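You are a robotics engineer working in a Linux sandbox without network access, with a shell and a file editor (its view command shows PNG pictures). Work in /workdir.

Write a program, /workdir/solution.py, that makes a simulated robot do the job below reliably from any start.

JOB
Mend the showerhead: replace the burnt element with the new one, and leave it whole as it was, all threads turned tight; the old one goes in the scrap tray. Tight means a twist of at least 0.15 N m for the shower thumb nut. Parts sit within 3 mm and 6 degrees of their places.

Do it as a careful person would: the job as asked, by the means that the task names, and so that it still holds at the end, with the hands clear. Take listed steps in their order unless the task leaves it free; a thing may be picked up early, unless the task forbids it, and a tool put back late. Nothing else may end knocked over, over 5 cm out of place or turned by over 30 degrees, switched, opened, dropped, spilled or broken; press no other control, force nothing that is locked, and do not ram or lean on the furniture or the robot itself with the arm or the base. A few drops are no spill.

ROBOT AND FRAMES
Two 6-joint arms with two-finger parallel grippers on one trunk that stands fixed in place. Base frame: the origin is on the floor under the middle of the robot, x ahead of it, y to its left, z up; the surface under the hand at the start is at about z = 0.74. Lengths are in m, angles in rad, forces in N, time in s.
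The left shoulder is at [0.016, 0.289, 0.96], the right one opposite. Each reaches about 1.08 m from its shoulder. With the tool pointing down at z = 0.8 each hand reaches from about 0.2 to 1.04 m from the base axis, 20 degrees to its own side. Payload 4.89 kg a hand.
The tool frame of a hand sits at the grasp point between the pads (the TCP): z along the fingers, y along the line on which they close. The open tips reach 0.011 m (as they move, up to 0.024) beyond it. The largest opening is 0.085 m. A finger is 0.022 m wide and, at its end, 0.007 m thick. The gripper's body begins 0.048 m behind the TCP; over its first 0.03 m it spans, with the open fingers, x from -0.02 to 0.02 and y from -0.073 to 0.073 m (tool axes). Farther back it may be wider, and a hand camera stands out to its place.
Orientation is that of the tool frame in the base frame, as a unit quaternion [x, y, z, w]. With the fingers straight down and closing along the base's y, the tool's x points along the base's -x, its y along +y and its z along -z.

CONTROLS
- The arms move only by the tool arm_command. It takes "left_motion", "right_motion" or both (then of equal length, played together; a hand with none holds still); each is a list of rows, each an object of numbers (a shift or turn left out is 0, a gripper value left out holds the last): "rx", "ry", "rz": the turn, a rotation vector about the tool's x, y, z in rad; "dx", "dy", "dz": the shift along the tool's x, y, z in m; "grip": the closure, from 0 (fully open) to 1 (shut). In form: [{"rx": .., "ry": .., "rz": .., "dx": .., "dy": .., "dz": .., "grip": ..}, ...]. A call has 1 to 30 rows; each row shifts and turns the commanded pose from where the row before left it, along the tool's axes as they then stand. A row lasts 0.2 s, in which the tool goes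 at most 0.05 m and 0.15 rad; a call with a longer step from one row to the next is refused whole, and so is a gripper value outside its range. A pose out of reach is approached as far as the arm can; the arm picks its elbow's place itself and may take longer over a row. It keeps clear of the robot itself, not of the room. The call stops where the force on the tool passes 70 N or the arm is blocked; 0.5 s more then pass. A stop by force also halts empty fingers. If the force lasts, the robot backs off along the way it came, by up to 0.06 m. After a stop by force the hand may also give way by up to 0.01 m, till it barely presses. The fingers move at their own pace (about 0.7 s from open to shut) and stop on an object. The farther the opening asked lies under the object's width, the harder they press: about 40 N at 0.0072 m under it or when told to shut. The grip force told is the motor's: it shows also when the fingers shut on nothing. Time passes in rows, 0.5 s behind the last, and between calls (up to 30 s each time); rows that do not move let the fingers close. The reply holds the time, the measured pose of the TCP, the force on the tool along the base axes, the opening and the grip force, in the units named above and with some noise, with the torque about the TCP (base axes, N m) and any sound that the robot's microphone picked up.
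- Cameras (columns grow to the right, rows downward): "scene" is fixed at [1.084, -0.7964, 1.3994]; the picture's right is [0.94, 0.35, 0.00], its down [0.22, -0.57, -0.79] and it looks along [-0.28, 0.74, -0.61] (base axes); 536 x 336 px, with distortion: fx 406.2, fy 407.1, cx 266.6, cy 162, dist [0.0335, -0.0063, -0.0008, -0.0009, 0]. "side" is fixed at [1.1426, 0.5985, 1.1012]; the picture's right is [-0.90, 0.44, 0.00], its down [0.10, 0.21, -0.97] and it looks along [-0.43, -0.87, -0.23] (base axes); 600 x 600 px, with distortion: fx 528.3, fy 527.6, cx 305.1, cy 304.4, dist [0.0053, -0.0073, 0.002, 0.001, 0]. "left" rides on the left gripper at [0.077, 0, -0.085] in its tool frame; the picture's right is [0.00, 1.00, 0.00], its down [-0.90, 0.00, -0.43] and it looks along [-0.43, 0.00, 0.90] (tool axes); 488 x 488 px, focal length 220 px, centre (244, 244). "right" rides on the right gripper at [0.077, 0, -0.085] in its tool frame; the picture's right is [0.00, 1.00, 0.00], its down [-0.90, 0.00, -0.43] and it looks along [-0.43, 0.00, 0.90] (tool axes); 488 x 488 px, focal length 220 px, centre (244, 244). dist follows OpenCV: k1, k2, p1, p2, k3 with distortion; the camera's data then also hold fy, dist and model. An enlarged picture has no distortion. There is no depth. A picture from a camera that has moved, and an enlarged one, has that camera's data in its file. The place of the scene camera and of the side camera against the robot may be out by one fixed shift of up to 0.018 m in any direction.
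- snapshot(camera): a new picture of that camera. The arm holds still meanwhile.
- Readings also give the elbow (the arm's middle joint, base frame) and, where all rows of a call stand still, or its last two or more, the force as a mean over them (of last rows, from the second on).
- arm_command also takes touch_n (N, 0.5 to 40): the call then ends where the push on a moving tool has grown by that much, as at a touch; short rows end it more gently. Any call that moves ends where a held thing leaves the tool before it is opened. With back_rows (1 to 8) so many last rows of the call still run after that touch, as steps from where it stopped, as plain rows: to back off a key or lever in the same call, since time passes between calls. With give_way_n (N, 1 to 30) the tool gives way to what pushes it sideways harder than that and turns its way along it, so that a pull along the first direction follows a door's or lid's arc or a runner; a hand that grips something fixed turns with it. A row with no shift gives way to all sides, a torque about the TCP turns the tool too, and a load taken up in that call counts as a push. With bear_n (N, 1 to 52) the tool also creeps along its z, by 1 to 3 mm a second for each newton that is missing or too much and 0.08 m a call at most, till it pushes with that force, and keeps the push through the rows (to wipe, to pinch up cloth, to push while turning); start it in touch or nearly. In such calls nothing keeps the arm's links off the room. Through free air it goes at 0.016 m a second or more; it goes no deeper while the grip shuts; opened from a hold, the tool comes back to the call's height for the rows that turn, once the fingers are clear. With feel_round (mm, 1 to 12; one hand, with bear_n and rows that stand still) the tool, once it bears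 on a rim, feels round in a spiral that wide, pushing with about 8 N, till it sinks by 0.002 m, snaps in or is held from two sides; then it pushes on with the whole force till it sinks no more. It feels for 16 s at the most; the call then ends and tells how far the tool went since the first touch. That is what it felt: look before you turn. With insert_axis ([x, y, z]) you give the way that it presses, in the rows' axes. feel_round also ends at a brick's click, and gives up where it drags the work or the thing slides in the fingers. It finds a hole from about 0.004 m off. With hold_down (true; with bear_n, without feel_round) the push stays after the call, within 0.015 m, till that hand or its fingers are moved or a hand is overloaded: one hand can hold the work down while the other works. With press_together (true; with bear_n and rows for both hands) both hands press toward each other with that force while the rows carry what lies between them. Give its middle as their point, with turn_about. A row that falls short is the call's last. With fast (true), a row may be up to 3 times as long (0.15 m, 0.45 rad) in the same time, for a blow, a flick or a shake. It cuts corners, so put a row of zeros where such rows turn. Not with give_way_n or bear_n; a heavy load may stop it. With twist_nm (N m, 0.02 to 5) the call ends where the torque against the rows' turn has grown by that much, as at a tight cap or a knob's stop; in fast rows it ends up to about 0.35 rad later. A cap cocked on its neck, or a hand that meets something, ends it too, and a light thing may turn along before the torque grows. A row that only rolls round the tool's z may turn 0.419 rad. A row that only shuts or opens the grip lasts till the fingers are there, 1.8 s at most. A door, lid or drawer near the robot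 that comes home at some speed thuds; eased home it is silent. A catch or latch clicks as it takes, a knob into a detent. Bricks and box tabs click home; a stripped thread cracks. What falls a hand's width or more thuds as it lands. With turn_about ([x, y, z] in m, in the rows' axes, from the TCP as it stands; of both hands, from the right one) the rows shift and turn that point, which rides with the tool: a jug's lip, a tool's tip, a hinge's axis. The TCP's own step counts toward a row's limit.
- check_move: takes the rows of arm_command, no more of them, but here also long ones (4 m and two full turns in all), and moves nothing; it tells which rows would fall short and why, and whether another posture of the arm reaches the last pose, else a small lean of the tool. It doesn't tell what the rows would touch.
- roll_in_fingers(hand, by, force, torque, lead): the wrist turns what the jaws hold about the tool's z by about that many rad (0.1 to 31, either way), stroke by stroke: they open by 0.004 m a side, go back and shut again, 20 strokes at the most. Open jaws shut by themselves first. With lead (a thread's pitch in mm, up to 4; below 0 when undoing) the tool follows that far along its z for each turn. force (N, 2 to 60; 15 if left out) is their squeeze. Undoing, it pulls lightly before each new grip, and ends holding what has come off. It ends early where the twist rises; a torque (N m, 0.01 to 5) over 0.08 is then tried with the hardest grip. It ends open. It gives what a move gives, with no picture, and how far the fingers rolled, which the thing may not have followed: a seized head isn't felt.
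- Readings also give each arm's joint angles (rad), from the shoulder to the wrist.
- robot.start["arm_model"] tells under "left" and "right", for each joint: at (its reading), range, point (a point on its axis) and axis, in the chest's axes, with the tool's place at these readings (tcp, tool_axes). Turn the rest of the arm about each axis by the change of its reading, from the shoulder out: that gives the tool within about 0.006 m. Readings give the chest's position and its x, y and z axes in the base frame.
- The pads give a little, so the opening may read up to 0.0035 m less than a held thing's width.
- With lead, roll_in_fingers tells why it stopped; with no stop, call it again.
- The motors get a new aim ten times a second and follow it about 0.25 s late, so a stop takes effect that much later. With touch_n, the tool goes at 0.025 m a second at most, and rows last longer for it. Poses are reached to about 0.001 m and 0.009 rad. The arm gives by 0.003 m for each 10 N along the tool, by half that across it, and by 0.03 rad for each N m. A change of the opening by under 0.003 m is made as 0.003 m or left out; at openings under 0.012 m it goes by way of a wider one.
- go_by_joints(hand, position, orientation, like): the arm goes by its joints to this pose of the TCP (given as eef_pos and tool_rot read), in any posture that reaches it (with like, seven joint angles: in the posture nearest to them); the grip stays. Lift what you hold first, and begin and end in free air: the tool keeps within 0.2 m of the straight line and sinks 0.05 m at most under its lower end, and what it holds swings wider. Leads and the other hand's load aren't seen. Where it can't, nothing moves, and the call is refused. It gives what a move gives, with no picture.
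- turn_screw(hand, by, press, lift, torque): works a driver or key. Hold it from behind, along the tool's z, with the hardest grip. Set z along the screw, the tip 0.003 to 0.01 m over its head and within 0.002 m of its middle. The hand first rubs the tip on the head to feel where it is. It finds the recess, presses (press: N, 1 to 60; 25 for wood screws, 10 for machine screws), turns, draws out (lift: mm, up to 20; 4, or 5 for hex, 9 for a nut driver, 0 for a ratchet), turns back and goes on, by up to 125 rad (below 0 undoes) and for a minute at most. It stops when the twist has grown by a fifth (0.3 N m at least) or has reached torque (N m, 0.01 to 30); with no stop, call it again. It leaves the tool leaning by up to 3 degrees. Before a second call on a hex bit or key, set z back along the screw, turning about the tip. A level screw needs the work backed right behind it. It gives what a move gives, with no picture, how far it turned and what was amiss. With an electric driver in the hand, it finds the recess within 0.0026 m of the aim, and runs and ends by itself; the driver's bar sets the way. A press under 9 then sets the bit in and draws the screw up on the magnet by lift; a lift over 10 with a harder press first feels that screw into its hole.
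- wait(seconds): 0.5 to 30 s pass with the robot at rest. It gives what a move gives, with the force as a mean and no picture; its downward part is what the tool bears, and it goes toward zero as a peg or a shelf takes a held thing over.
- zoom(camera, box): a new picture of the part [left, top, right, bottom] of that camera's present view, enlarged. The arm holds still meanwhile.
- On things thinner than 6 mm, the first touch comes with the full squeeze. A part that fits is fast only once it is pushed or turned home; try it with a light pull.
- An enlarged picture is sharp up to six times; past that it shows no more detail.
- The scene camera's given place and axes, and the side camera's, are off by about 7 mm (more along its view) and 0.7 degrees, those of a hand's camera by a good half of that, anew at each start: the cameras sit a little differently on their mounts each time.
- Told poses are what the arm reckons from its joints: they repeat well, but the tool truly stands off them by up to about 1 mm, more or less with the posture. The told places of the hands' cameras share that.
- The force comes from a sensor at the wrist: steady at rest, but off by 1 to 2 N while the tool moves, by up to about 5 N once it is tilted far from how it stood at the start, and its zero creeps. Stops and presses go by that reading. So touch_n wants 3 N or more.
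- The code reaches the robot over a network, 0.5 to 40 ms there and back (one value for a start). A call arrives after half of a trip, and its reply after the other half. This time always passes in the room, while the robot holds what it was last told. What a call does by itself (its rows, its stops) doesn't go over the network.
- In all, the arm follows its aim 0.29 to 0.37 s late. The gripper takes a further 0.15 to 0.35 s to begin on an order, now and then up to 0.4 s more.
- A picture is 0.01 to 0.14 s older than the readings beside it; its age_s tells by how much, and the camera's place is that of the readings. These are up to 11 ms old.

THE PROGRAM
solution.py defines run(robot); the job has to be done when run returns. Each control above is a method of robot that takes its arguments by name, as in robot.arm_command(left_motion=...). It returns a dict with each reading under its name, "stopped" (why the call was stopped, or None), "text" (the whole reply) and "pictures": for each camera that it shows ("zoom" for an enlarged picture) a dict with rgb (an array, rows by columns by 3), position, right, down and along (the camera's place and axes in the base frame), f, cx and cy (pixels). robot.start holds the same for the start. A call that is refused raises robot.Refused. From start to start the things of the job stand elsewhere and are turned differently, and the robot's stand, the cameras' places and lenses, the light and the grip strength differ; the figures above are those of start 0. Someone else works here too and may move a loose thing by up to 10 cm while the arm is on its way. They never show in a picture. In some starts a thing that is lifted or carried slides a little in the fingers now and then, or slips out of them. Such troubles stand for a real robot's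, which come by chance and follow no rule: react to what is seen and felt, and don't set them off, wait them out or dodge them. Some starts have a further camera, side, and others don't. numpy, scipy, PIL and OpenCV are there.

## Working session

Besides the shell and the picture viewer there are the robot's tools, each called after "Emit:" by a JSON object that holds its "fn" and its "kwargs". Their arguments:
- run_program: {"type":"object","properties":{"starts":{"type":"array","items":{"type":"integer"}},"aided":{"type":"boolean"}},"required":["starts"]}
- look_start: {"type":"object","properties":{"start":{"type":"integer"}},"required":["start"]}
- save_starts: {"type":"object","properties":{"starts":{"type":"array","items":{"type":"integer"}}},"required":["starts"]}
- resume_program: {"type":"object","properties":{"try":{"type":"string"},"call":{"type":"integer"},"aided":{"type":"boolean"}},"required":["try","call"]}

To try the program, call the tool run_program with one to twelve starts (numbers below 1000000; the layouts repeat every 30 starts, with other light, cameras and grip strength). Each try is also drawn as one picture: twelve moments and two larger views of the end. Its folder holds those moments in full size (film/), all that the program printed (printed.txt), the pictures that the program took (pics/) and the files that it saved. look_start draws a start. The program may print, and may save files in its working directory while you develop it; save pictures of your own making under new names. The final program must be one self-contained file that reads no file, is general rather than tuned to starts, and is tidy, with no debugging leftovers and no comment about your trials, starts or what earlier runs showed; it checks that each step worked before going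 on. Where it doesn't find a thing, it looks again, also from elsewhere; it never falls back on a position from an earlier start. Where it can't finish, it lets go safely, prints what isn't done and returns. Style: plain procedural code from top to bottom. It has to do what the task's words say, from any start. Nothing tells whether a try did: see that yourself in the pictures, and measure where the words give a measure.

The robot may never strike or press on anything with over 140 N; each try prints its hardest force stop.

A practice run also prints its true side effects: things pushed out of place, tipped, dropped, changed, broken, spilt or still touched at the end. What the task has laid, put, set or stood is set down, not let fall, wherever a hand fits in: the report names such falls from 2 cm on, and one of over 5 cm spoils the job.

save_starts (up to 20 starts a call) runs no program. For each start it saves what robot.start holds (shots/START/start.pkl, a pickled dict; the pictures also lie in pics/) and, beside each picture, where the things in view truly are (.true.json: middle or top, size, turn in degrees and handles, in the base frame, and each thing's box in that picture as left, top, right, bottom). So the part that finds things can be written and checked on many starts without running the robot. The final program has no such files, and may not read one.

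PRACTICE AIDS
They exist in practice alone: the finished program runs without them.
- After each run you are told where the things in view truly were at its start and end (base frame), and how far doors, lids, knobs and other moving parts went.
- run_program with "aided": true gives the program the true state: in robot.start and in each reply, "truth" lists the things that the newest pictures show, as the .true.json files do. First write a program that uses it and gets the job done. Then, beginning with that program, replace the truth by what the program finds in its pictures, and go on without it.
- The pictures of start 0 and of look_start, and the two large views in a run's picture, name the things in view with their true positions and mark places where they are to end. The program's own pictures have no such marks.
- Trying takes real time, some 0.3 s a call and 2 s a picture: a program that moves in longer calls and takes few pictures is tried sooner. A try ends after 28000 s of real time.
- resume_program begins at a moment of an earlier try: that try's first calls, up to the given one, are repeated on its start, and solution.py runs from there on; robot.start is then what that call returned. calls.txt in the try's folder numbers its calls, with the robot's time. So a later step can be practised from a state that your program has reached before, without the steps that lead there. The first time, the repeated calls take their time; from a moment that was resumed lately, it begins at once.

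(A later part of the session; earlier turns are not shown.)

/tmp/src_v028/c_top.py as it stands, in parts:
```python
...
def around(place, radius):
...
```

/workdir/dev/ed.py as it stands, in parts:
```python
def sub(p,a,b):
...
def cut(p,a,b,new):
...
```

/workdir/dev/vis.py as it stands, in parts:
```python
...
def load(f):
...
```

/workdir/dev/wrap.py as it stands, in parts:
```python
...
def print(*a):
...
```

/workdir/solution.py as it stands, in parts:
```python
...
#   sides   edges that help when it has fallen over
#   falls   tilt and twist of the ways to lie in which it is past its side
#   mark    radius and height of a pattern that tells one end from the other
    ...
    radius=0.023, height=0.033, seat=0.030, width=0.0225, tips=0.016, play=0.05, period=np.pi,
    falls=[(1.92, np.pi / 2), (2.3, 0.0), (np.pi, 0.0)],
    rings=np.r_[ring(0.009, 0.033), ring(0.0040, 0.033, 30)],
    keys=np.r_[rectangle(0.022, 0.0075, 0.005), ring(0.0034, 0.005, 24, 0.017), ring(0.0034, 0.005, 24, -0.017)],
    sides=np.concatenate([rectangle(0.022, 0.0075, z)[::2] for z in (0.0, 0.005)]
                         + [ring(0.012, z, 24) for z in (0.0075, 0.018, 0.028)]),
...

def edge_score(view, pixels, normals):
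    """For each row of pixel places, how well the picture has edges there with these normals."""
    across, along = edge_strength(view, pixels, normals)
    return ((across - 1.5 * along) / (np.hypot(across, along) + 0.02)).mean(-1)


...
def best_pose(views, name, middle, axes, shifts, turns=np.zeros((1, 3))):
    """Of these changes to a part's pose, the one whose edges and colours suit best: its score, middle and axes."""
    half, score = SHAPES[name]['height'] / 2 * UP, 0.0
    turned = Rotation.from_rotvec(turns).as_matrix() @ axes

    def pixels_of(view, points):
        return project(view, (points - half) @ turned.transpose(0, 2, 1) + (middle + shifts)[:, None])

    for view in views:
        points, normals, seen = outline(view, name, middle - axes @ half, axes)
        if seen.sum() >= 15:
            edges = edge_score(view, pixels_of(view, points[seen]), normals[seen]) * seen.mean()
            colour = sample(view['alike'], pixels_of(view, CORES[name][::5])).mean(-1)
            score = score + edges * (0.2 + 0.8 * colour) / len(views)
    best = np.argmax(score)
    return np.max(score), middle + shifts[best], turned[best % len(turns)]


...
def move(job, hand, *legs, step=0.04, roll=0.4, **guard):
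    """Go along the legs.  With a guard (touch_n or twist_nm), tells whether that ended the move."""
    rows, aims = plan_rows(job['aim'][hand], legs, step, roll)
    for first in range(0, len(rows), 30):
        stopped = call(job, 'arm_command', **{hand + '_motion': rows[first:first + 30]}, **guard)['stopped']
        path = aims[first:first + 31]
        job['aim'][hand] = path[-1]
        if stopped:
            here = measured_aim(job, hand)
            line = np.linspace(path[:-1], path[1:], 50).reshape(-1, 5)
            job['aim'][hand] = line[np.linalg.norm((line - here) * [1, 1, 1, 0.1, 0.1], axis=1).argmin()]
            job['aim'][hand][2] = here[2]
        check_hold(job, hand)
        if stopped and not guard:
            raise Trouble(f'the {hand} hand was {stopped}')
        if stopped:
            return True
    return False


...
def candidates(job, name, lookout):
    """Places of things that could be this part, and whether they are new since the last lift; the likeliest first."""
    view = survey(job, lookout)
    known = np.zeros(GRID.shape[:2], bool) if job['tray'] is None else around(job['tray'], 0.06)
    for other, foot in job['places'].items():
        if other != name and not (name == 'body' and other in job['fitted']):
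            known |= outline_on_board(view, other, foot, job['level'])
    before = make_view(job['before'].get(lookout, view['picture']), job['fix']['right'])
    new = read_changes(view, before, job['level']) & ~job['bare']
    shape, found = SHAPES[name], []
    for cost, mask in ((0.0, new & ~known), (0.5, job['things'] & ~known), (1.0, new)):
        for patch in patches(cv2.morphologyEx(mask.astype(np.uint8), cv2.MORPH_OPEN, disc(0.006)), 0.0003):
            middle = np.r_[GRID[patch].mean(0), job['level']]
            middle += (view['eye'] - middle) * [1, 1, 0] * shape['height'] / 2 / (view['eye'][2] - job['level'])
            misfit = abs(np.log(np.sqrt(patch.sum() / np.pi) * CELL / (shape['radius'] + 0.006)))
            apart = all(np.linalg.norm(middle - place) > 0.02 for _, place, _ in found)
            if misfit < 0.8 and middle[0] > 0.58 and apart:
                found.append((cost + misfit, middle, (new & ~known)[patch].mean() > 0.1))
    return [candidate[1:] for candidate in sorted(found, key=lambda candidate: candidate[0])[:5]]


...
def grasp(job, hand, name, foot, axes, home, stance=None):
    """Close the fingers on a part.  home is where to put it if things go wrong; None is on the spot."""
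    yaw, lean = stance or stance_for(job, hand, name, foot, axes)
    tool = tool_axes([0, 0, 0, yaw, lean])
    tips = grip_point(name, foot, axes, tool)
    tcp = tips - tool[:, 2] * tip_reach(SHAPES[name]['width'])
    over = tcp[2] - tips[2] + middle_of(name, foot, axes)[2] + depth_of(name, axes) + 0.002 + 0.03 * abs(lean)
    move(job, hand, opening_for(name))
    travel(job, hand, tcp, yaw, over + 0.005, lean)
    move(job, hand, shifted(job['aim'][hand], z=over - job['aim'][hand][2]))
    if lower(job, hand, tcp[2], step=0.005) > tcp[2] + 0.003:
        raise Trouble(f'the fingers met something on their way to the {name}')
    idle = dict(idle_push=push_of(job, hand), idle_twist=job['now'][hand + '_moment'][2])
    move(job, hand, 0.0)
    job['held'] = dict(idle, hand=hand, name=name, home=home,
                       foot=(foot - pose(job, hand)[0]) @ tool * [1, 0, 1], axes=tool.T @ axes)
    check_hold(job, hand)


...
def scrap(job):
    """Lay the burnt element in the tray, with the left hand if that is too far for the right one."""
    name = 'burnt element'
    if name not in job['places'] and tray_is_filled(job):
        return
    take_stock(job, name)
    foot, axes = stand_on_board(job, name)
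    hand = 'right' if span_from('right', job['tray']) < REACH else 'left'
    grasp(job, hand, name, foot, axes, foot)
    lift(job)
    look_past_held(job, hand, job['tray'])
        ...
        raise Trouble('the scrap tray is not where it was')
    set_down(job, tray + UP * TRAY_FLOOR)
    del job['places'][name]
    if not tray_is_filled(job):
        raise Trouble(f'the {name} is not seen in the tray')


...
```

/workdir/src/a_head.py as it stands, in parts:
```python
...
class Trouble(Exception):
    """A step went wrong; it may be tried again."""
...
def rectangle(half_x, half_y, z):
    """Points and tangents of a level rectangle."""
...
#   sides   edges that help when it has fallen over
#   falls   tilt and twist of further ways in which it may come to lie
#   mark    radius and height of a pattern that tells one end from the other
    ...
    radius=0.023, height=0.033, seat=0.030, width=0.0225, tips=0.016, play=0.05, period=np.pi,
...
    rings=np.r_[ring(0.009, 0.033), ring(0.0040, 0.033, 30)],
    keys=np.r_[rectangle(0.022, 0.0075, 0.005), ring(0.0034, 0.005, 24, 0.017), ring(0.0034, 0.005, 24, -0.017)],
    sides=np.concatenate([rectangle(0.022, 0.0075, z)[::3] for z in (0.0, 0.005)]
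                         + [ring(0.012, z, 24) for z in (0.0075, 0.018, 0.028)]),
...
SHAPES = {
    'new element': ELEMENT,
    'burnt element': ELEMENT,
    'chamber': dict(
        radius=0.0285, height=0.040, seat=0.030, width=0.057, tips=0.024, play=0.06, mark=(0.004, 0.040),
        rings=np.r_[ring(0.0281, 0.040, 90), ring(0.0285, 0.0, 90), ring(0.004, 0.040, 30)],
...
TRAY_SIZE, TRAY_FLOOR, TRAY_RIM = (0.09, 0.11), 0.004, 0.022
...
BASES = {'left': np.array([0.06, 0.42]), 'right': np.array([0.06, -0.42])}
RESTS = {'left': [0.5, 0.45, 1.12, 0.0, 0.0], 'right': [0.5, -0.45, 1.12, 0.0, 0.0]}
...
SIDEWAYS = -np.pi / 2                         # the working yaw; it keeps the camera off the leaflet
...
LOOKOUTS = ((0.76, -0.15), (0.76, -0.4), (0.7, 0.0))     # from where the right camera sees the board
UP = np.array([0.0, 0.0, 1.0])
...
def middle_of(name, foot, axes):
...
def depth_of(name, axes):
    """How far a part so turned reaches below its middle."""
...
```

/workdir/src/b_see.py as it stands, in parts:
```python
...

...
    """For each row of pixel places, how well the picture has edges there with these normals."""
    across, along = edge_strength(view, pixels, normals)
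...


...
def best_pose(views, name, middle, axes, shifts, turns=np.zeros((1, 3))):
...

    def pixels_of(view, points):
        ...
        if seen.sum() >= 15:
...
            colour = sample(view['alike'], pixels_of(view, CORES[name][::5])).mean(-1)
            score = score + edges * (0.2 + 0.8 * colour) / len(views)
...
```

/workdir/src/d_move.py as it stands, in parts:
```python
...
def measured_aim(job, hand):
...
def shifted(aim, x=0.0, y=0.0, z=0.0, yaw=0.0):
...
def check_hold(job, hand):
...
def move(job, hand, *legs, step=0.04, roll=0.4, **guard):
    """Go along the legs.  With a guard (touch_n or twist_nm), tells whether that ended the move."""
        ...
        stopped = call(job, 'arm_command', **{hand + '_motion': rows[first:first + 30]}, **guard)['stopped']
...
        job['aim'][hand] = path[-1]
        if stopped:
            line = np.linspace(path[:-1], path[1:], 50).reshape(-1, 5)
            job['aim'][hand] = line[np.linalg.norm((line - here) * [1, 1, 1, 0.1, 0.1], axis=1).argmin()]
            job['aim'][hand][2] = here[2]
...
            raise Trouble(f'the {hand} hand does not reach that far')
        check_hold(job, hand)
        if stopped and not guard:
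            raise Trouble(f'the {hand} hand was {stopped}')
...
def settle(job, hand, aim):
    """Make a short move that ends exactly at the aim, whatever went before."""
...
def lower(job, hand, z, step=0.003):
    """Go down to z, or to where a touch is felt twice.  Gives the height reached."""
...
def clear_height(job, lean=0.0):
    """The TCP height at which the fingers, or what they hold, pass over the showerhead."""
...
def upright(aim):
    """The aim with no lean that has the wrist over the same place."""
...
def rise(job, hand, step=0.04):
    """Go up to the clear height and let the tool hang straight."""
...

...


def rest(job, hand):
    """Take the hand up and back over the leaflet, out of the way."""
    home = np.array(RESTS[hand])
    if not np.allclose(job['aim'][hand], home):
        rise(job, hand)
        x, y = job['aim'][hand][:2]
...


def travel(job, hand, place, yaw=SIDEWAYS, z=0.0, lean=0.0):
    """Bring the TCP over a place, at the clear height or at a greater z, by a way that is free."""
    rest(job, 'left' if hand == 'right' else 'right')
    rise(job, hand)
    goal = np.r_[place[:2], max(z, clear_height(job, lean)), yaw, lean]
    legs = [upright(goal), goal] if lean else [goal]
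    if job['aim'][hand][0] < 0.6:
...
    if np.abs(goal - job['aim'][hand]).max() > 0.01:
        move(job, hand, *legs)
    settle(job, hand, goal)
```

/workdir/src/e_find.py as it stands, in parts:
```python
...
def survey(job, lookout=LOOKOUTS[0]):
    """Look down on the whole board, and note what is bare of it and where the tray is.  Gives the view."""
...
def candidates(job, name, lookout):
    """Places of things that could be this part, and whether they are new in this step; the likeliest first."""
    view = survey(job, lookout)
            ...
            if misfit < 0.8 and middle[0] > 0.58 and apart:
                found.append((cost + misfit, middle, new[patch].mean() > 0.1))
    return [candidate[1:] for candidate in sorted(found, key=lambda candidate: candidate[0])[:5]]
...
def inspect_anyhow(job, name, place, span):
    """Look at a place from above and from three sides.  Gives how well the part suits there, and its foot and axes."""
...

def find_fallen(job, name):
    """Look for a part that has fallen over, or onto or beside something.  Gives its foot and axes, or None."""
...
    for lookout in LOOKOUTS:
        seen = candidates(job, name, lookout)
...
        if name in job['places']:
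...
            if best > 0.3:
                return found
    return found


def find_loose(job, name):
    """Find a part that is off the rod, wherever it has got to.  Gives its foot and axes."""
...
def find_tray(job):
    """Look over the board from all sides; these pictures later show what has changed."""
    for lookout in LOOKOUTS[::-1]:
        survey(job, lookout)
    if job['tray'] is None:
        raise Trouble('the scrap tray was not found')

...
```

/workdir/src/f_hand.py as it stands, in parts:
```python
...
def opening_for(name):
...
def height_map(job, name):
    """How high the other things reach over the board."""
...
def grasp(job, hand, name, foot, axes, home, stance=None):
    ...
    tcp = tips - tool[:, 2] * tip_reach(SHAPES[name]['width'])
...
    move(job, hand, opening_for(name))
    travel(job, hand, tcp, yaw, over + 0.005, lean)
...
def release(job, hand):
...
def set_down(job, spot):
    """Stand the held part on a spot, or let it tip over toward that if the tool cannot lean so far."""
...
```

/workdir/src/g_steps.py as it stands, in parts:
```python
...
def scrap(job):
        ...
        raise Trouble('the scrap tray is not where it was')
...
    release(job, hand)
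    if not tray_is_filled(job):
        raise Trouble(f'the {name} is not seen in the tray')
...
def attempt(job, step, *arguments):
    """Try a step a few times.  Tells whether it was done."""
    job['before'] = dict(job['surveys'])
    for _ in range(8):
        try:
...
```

View /workdir/m.png

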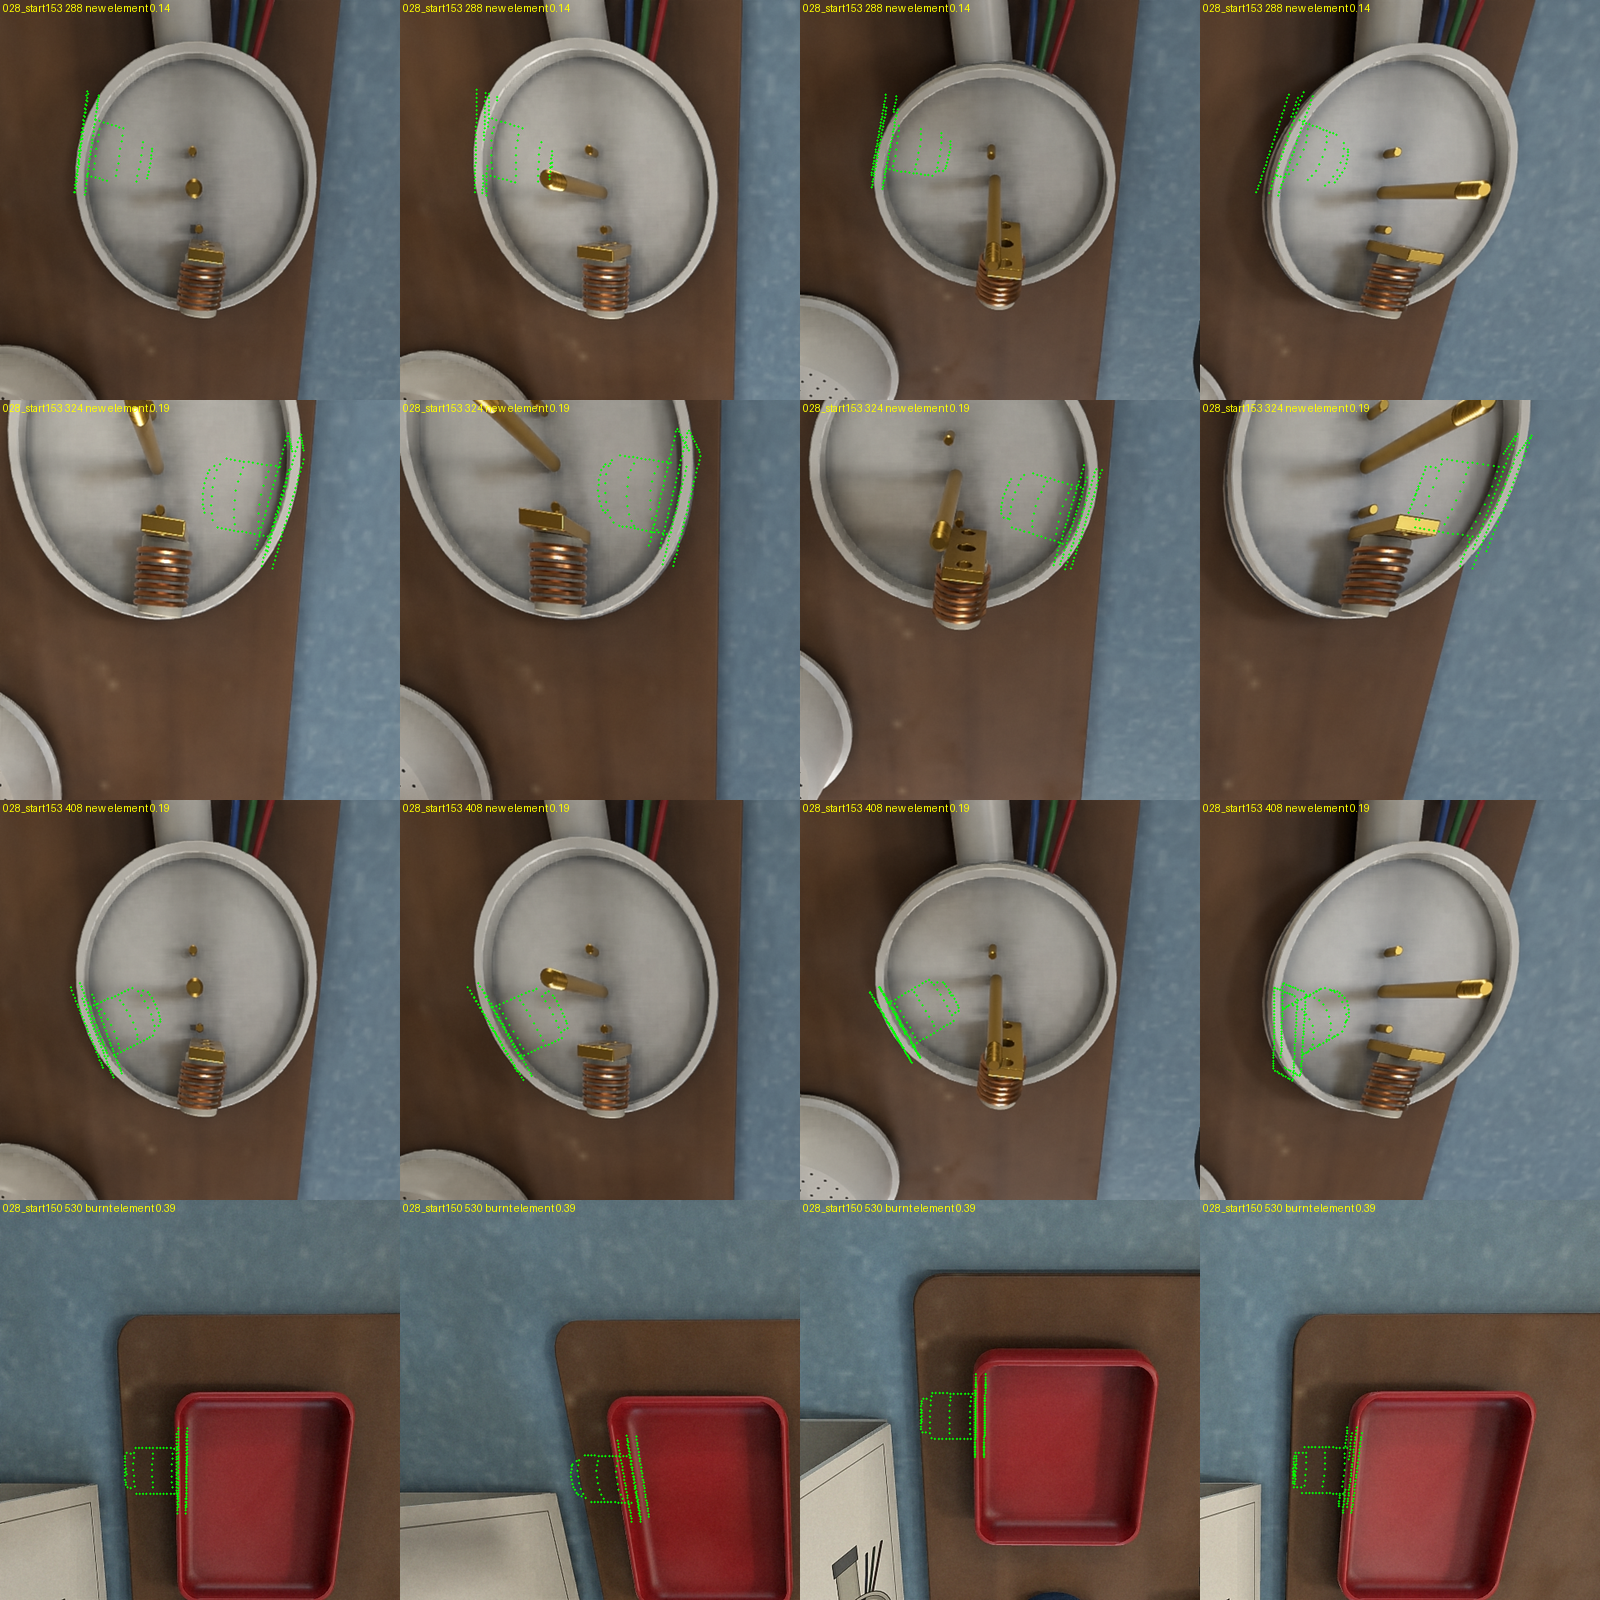

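```bash
cd /workdir; export PYTHONPATH=$PYTHONPATH:/workdir:/workdir/dev; diff -r src /tmp/src_v028 && echo same; python3 - <<'E'
from ed import *
# --- reach: a gate on the hand's own side; every free move checks that it arrived
cut('src/d_move.py','def rest(job, hand):',None,'''def gate(hand, y):
    """The aim, high over the board's near edge and on the hand's own side, by which it passes the leaflet."""
    return np.r_[0.68, y if y * BASES[hand][1] > 0 else 0.0, RESTS[hand][2:]]


def rest(job, hand):
    """Take the hand up and back over the leaflet, out of the way."""
    home = np.array(RESTS[hand])
    if not np.allclose(job['aim'][hand], home):
        rise(job, hand)
        x, y = job['aim'][hand][:2]
        move(job, hand, *([gate(hand, y), home] if x > 0.6 else [np.r_[x, y, home[2:]], home]))


def travel(job, hand, place, yaw=SIDEWAYS, z=0.0, lean=0.0):
    """Bring the TCP over a place, at the clear height or at a greater z, by a way that is free."""
    rest(job, 'left' if hand == 'right' else 'right')
    rise(job, hand)
    goal = np.r_[place[:2], max(z, clear_height(job, lean)), yaw, lean]
    legs = [upright(goal), goal] if lean else [goal]
    if job['aim'][hand][0] < 0.6:
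        legs.insert(0, gate(hand, goal[1]))
    if np.abs(goal - job['aim'][hand]).max() > 0.01:
        move(job, hand, *legs)
    settle(job, hand, goal)
''')
sub('src/d_move.py',"""        path = aims[first:first + 31]
        job['aim'][hand] = path[-1]
        if stopped:
            here = measured_aim(job, hand)
            line = np.linspace(path[:-1], path[1:], 50).reshape(-1, 5)
            job['aim'][hand] = line[np.linalg.norm((line - here) * [1, 1, 1, 0.1, 0.1], axis=1).argmin()]
            job['aim'][hand][2] = here[2]
        check_hold(job, hand)
""","""        path, here = aims[first:first + 31], measured_aim(job, hand)
        job['aim'][hand] = path[-1]
        if stopped:
            line = np.linspace(path[:-1], path[1:], 50).reshape(-1, 5)
            job['aim'][hand] = line[np.linalg.norm((line - here) * [1, 1, 1, 0.1, 0.1], axis=1).argmin()]
            job['aim'][hand][2] = here[2]
        elif (np.abs(here - path[-1]) > [0.02, 0.02, 0.02, 0.1, 0.1]).any():
            job['aim'][hand] = here
            raise Trouble(f'the {hand} hand does not reach that far')
        check_hold(job, hand)
""")
# --- grasp: the quick part of the way down ends over everything near
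sub('src/f_hand.py',"""    over = tcp[2] - tips[2] + middle_of(name, foot, axes)[2] + depth_of(name, axes) + 0.002 + 0.03 * abs(lean)
""","""    others = height_map(job, name)[around(tips, opening_for(name) / 2 + 0.015 + 0.15 * abs(lean))].max()
    top = max(middle_of(name, foot, axes)[2] + depth_of(name, axes), job['level'] + others)
    over = top + tcp[2] - tips[2] + 0.002 + 0.03 * abs(lean)
""")
# --- scrap: low over the rim
sub('src/g_steps.py',"""    set_down(job, tray + UP * TRAY_FLOOR)
    del job['places'][name]
""","""    below = job['held']['foot'][2]
    z = lower(job, hand, tray[2] + TRAY_RIM + 0.004 + below, step=0.005) + 0.005     # it crosses the rim low
    move(job, hand, shifted(job['aim'][hand], z=0.005), np.r_[tray[:2], z, SIDEWAYS, 0.0], step=0.02)
    lower(job, hand, tray[2] + TRAY_FLOOR + below - 0.008)
    release(job, hand)
""")
# --- what is new counts from the step's start; unchanged things count half
sub('src/g_steps.py',"    job['before'] = dict(job['surveys'])\n","")
sub('src/g_steps.py','''    """Try a step a few times.  Tells whether it was done."""
''','''    """Try a step a few times.  Tells whether it was done."""
    job['before'] = dict(job['surveys'])
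''')
sub('src/e_find.py',"whether they are new since the last lift; the likeliest first","whether they are new in this step; the likeliest first")
sub('src/e_find.py',"(new & ~known)[patch].mean() > 0.1","new[patch].mean() > 0.1")
cut('src/e_find.py','def find_fallen(','def find_loose','''def find_fallen(job, name):
    """Look for a part that has fallen over, or onto or beside something.  Gives its foot and axes, or None."""
    best, found, visited, span = 0.2, None, [], 0.033
    for lookout in LOOKOUTS:
        seen = candidates(job, name, lookout)
        places = [(place, span, 1.0) for place, new in seen if new]
        if name in job['places']:
            places.append((job['places'][name], span, 1.0))
        places.append((job['places']['body'], max(0.065 - SHAPES[name]['radius'], span), 1.0))
        for place, width, weight in places + [(place, span, 0.6) for place, new in seen if not new]:
            if all(np.linalg.norm((place - other)[:2]) + width > covered + 0.012 for other, covered in visited):
                visited.append((place, width))
                score, fit = inspect_anyhow(job, name, place, width)
                if weight * score > best:
                    best, found = weight * score, fit
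            if best > 0.3:
                return found
    return found


''')
sub('src/e_find.py',"""    for lookout in LOOKOUTS[::-1]:
        if job['tray'] is None:
            survey(job, lookout)
    if job['tray'] is None:""","""    \"\"\"Look over the board from all sides; these pictures later show what has changed.\"\"\"
    for lookout in LOOKOUTS[::-1]:
        survey(job, lookout)
    if job['tray'] is None:""")
# --- edges of all directions count alike
sub('src/b_see.py',"def edge_score(view, pixels, normals):","def edge_score(view, pixels, normals, weights=None):")
sub('src/b_see.py',"    return ((across - 1.5 * along) / (np.hypot(across, along) + 0.02)).mean(-1)","    return np.average((across - 1.5 * along) / (np.hypot(across, along) + 0.02), -1, weights)")
sub('src/b_see.py',"""            edges = edge_score(view, pixels_of(view, points[seen]), normals[seen]) * seen.mean()
""","""            points, normals = points[seen], normals[seen]
            rarity = 1 / (((normals @ normals.T) ** 8).mean(1) + 0.05)      # all directions count alike
            edges = edge_score(view, pixels_of(view, points), normals, rarity) * seen.mean()
""")
sub('src/a_head.py',"    falls=[(1.92, np.pi / 2), (2.3, 0.0), (np.pi, 0.0)],\n","    falls=np.radians([(60, 90), (90, -45), (90, 45), (90, 90), (110, 90), (130, 0), (180, 0)]).tolist(),\n")
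sub('src/a_head.py',"rectangle(0.022, 0.0075, z)[::2]","rectangle(0.022, 0.0075, z)[::3]")
sub('src/a_head.py',"tilt and twist of the ways to lie in which it is past its side","tilt and twist of further ways in which it may come to lie")
E
python3 dev/mk_bench.py | head -1 | cut -c1-600
python3 - <<'E'
import pickle
B=pickle.load(open('/tmp/bench.pkl','rb'))
print([(b['id'],b['name'][:3]) for b in B if b['there'] and b['id'].startswith('028')])
E
sed -i 's/^C=\[b for b in C if b\[.id.\] not in/C+=[b for b in B if b["id"] in ("028_150:530","028_150:607","028_150:506","028_153:300","028_153:636","022_2:611") and b not in C]\n&/' dev/t_bench.py; sed -i 's/ and b not in C\]/ and all(b is not c for c in C)]/' dev/t_bench.py; sed -n 8,14p dev/t_bench.py | cut -c1-200
export OMP_NUM_THREADS=1 OPENBLAS_NUM_THREADS=1; (time python3 dev/t_bench.py e "") > /tmp/bench_e.txt 2>&1 &
sleep 1; awk '/forced drop spreader/{p=1} p' runs/028_start160/log.txt | grep "##\|anyhow\|stopped" | cut -c1-160 | head -24
```

```text
same
619 Counter({('washer', False, True): 376, ('washer', True, True): 68, ('burnt element', False, True): 41, ('new element', False, True): 40, ('burnt element', True, True): 28, ('spreader', False, True): 12, ('nut', True, True): 11, ('spreader', True, True): 10, ('chamber', True, True): 10, ('new element', True, True): 8, ('chamber', False, True): 7, ('rose', True, True): 5, ('rose', False, True): 3})
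[('028_150:275', 'bur'), ('028_150:351', 'bur'), ('028_150:423', 'bur'), ('028_152:575', 'was'), ('028_152:623', 'was'), ('028_153:324', 'new'), ('028_153:444', 'new'), ('028_153:564', 'new'), ('028_153:746', 'new'), ('028_153:866', 'new'), ('028_153:986', 'new'), ('028_155:514', 'nut'), ('028_156:286', 'new'), ('028_160:373', 'spr'), ('028_160:451', 'spr'), ('028_160:535', 'spr'), ('028_160:696', 'spr'), ('028_161:253', 'bur'), ('028_161:323', 'bur'), ('028_161:680', 'bur')]
    return [L[i] for i in sorted(rng.permutation(len(L))[:k])]
C=[]
for n in ('nut','washer','rose','spreader','chamber','burnt element','new element'): C+=pick(n,True,10 if n=='washer' else 99)
for n in ('washer','rose','spreader','chamber','burnt element','new element'): C+=pick(n,False,8 if n=='burnt element' else 6)
C+=[b for b in B if b["id"] in ("028_150:530","028_150:607","028_150:506","028_153:300","028_153:636","022_2:611") and all(b is not c for c in C)]
C=[b for b in C if b['id'] not in ('026_123:853','026_123:905','026_123:933','026_125:897','026_125:937','026_125:1075','026_125:1115')]
def views(b):
 464.6 ## forced drop spreader
 467.0 ##  the spreader lost
 534.0 c382   anyhow spreader q 0.78 mid [ 925.8 -380.8  758. ] tilt 13 err [-0.2  0.2  1. ] tilt 166 t 8
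 556.3 c391 arm 7 touch_n r [ 922.3 -386.5  802.6] [-123.5   39.9] F [0.3 0.5 0.1] Mz 0.0 gap 0.0653 f 0.0 stopped in row 3 (right hand): the force on the tool 
 557.3 c392 arm 6 touch_n r [ 922.7 -386.4  801.7] [-123.5   39.9] F [0.6 0.9 0.8] Mz 0.0 gap 0.0653 f 0.1 stopped in row 3 (right hand): the force on the tool 
 558.4 c393 arm 6 touch_n r [ 922.8 -386.6  800.8] [-123.4   39.6] F [0.4 0.4 0.1] Mz 0.01 gap 0.0653 f 0.0 stopped in row 2 (right hand): the force on the tool
 559.5 c394 arm 6 touch_n r [ 921.8 -386.   799.4] [-123.4   39.3] F [1.3 1.5 0.6] Mz 0.02 gap 0.0653 f 0.1 stopped in row 3 (right hand): the force on the tool
 560.4 c395 arm 5 touch_n r [ 922.5 -386.   799.5] [-123.6   39.3] F [1.5 1.5 0.8] Mz 0.01 gap 0.0653 f 0.1 stopped in row 2 (right hand): the force on the tool
 560.4 ##  the fingers met something on their way to the spreader
 640.6 c459   anyhow spreader q 0.77 mid [ 926.3 -380.8  757.4] tilt 14 err [0.3 0.2 0.4] tilt 166 t 8
 670.7 c475 arm 6 touch_n r [ 925.  -384.4  792.2] [ 66.7 -31.2] F [0.7 0.9 0.8] Mz 0.02 gap 0.0653 f 0.2 stopped in row 4 (right hand): the force on the tool c
 671.8 c476 arm 4 touch_n r [ 925.  -384.6  791.7] [ 66.9 -31. ] F [0.5 0.6 0.2] Mz 0.02 gap 0.0653 f 0.0 stopped in row 3 (right hand): the force on the tool c
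 671.8 ##  the fingers met something on their way to the spreader
 757.2 c544   anyhow spreader q 0.78 mid [ 926.2 -380.8  757.7] tilt 14 err [ 0.2 -0.8  0.7] tilt 166 t 8
 795.6 c560 arm 18 touch_n r [ 718.  -422.9  777.5] [-75.  52.] F [-0.1  0.   2.4] Mz -0.03 gap 0.0449 f 41.1 stopped in row 18 (right hand): the force on the t
 796.7 c561 arm 3 touch_n r [ 718.  -423.   777.5] [-75.  52.] F [0.  0.5 2.2] Mz -0.03 gap 0.0449 f 41.2 stopped in row 3 (right hand): the force on the tool c
 842.4 ## forced drop spreader
 845.3 ##  the spreader lost
 913.6 c637 arm 18 touch_n r [ 886.2 -225.3  777.4] [-89.9  52.2] F [ 0.  -0.1  1.1] Mz 0.0 gap 0.0444 f 40.0 stopped in row 18 (right hand): the force on the t
 914.8 c638 arm 3 touch_n r [ 886.3 -225.5  777.4] [-89.9  52.2] F [ 0.3 -0.1  1.4] Mz 0.0 gap 0.0444 f 40.1 stopped in row 3 (right hand): the force on the too
1003.1 c705   anyhow spreader q 0.38 mid [ 888.1 -206.4  772.1] tilt 88 err [1.1 0.6 2.1] tilt 90 t 8
1050.2 c728 arm 18 touch_n r [ 730.6 -393.3  787.9] [60.3 51.3] F [-1.5  0.8 -0.3] Mz 0.15 gap 0.0444 f 42.1 stopped in row 12 (right hand): the force on the to
1051.4 c729 arm 9 touch_n r [ 731.3 -393.   786.9] [60.5 50.9] F [-2.1  0.   0.6] Mz 0.18 gap 0.0444 f 42.4 stopped in row 3 (right hand): the force on the tool
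1052.4 c730 arm 9 touch_n r [ 730.6 -393.   786.9] [59.9 50.9] F [-2.2  1.3  0.8] Mz 0.25 gap 0.0444 f 42.4 stopped in row 3 (right hand): the force on the tool
```

```bash
cd /workdir; cat /tmp/bench_e.txt | tail -150; ps aux | grep t_bench | head
```

```text
agent    10226  0.0  0.0   4320  2684 ?        S    14:44   0:00 grep t_bench
```

```bash
cd /workdir; cat dev/build.sh; wc -l src/*
```

```text
#!/bin/bash
# build.sh [dev] [extra.py]: src/*.py (+ logging wrapper) -> solution.py
cd /workdir; cat src/*.py > solution.py
if [ "$1" = dev ]; then cat dev/wrap.py >> solution.py; shift; for f in "$@"; do cat $f >> solution.py; done; fi
python3 -m py_compile solution.py && wc -l solution.py
  175 src/a_head.py
  337 src/b_see.py
   71 src/c_top.py
  164 src/d_move.py
  234 src/e_find.py
  257 src/f_hand.py
  222 src/g_steps.py
 1460 total
```

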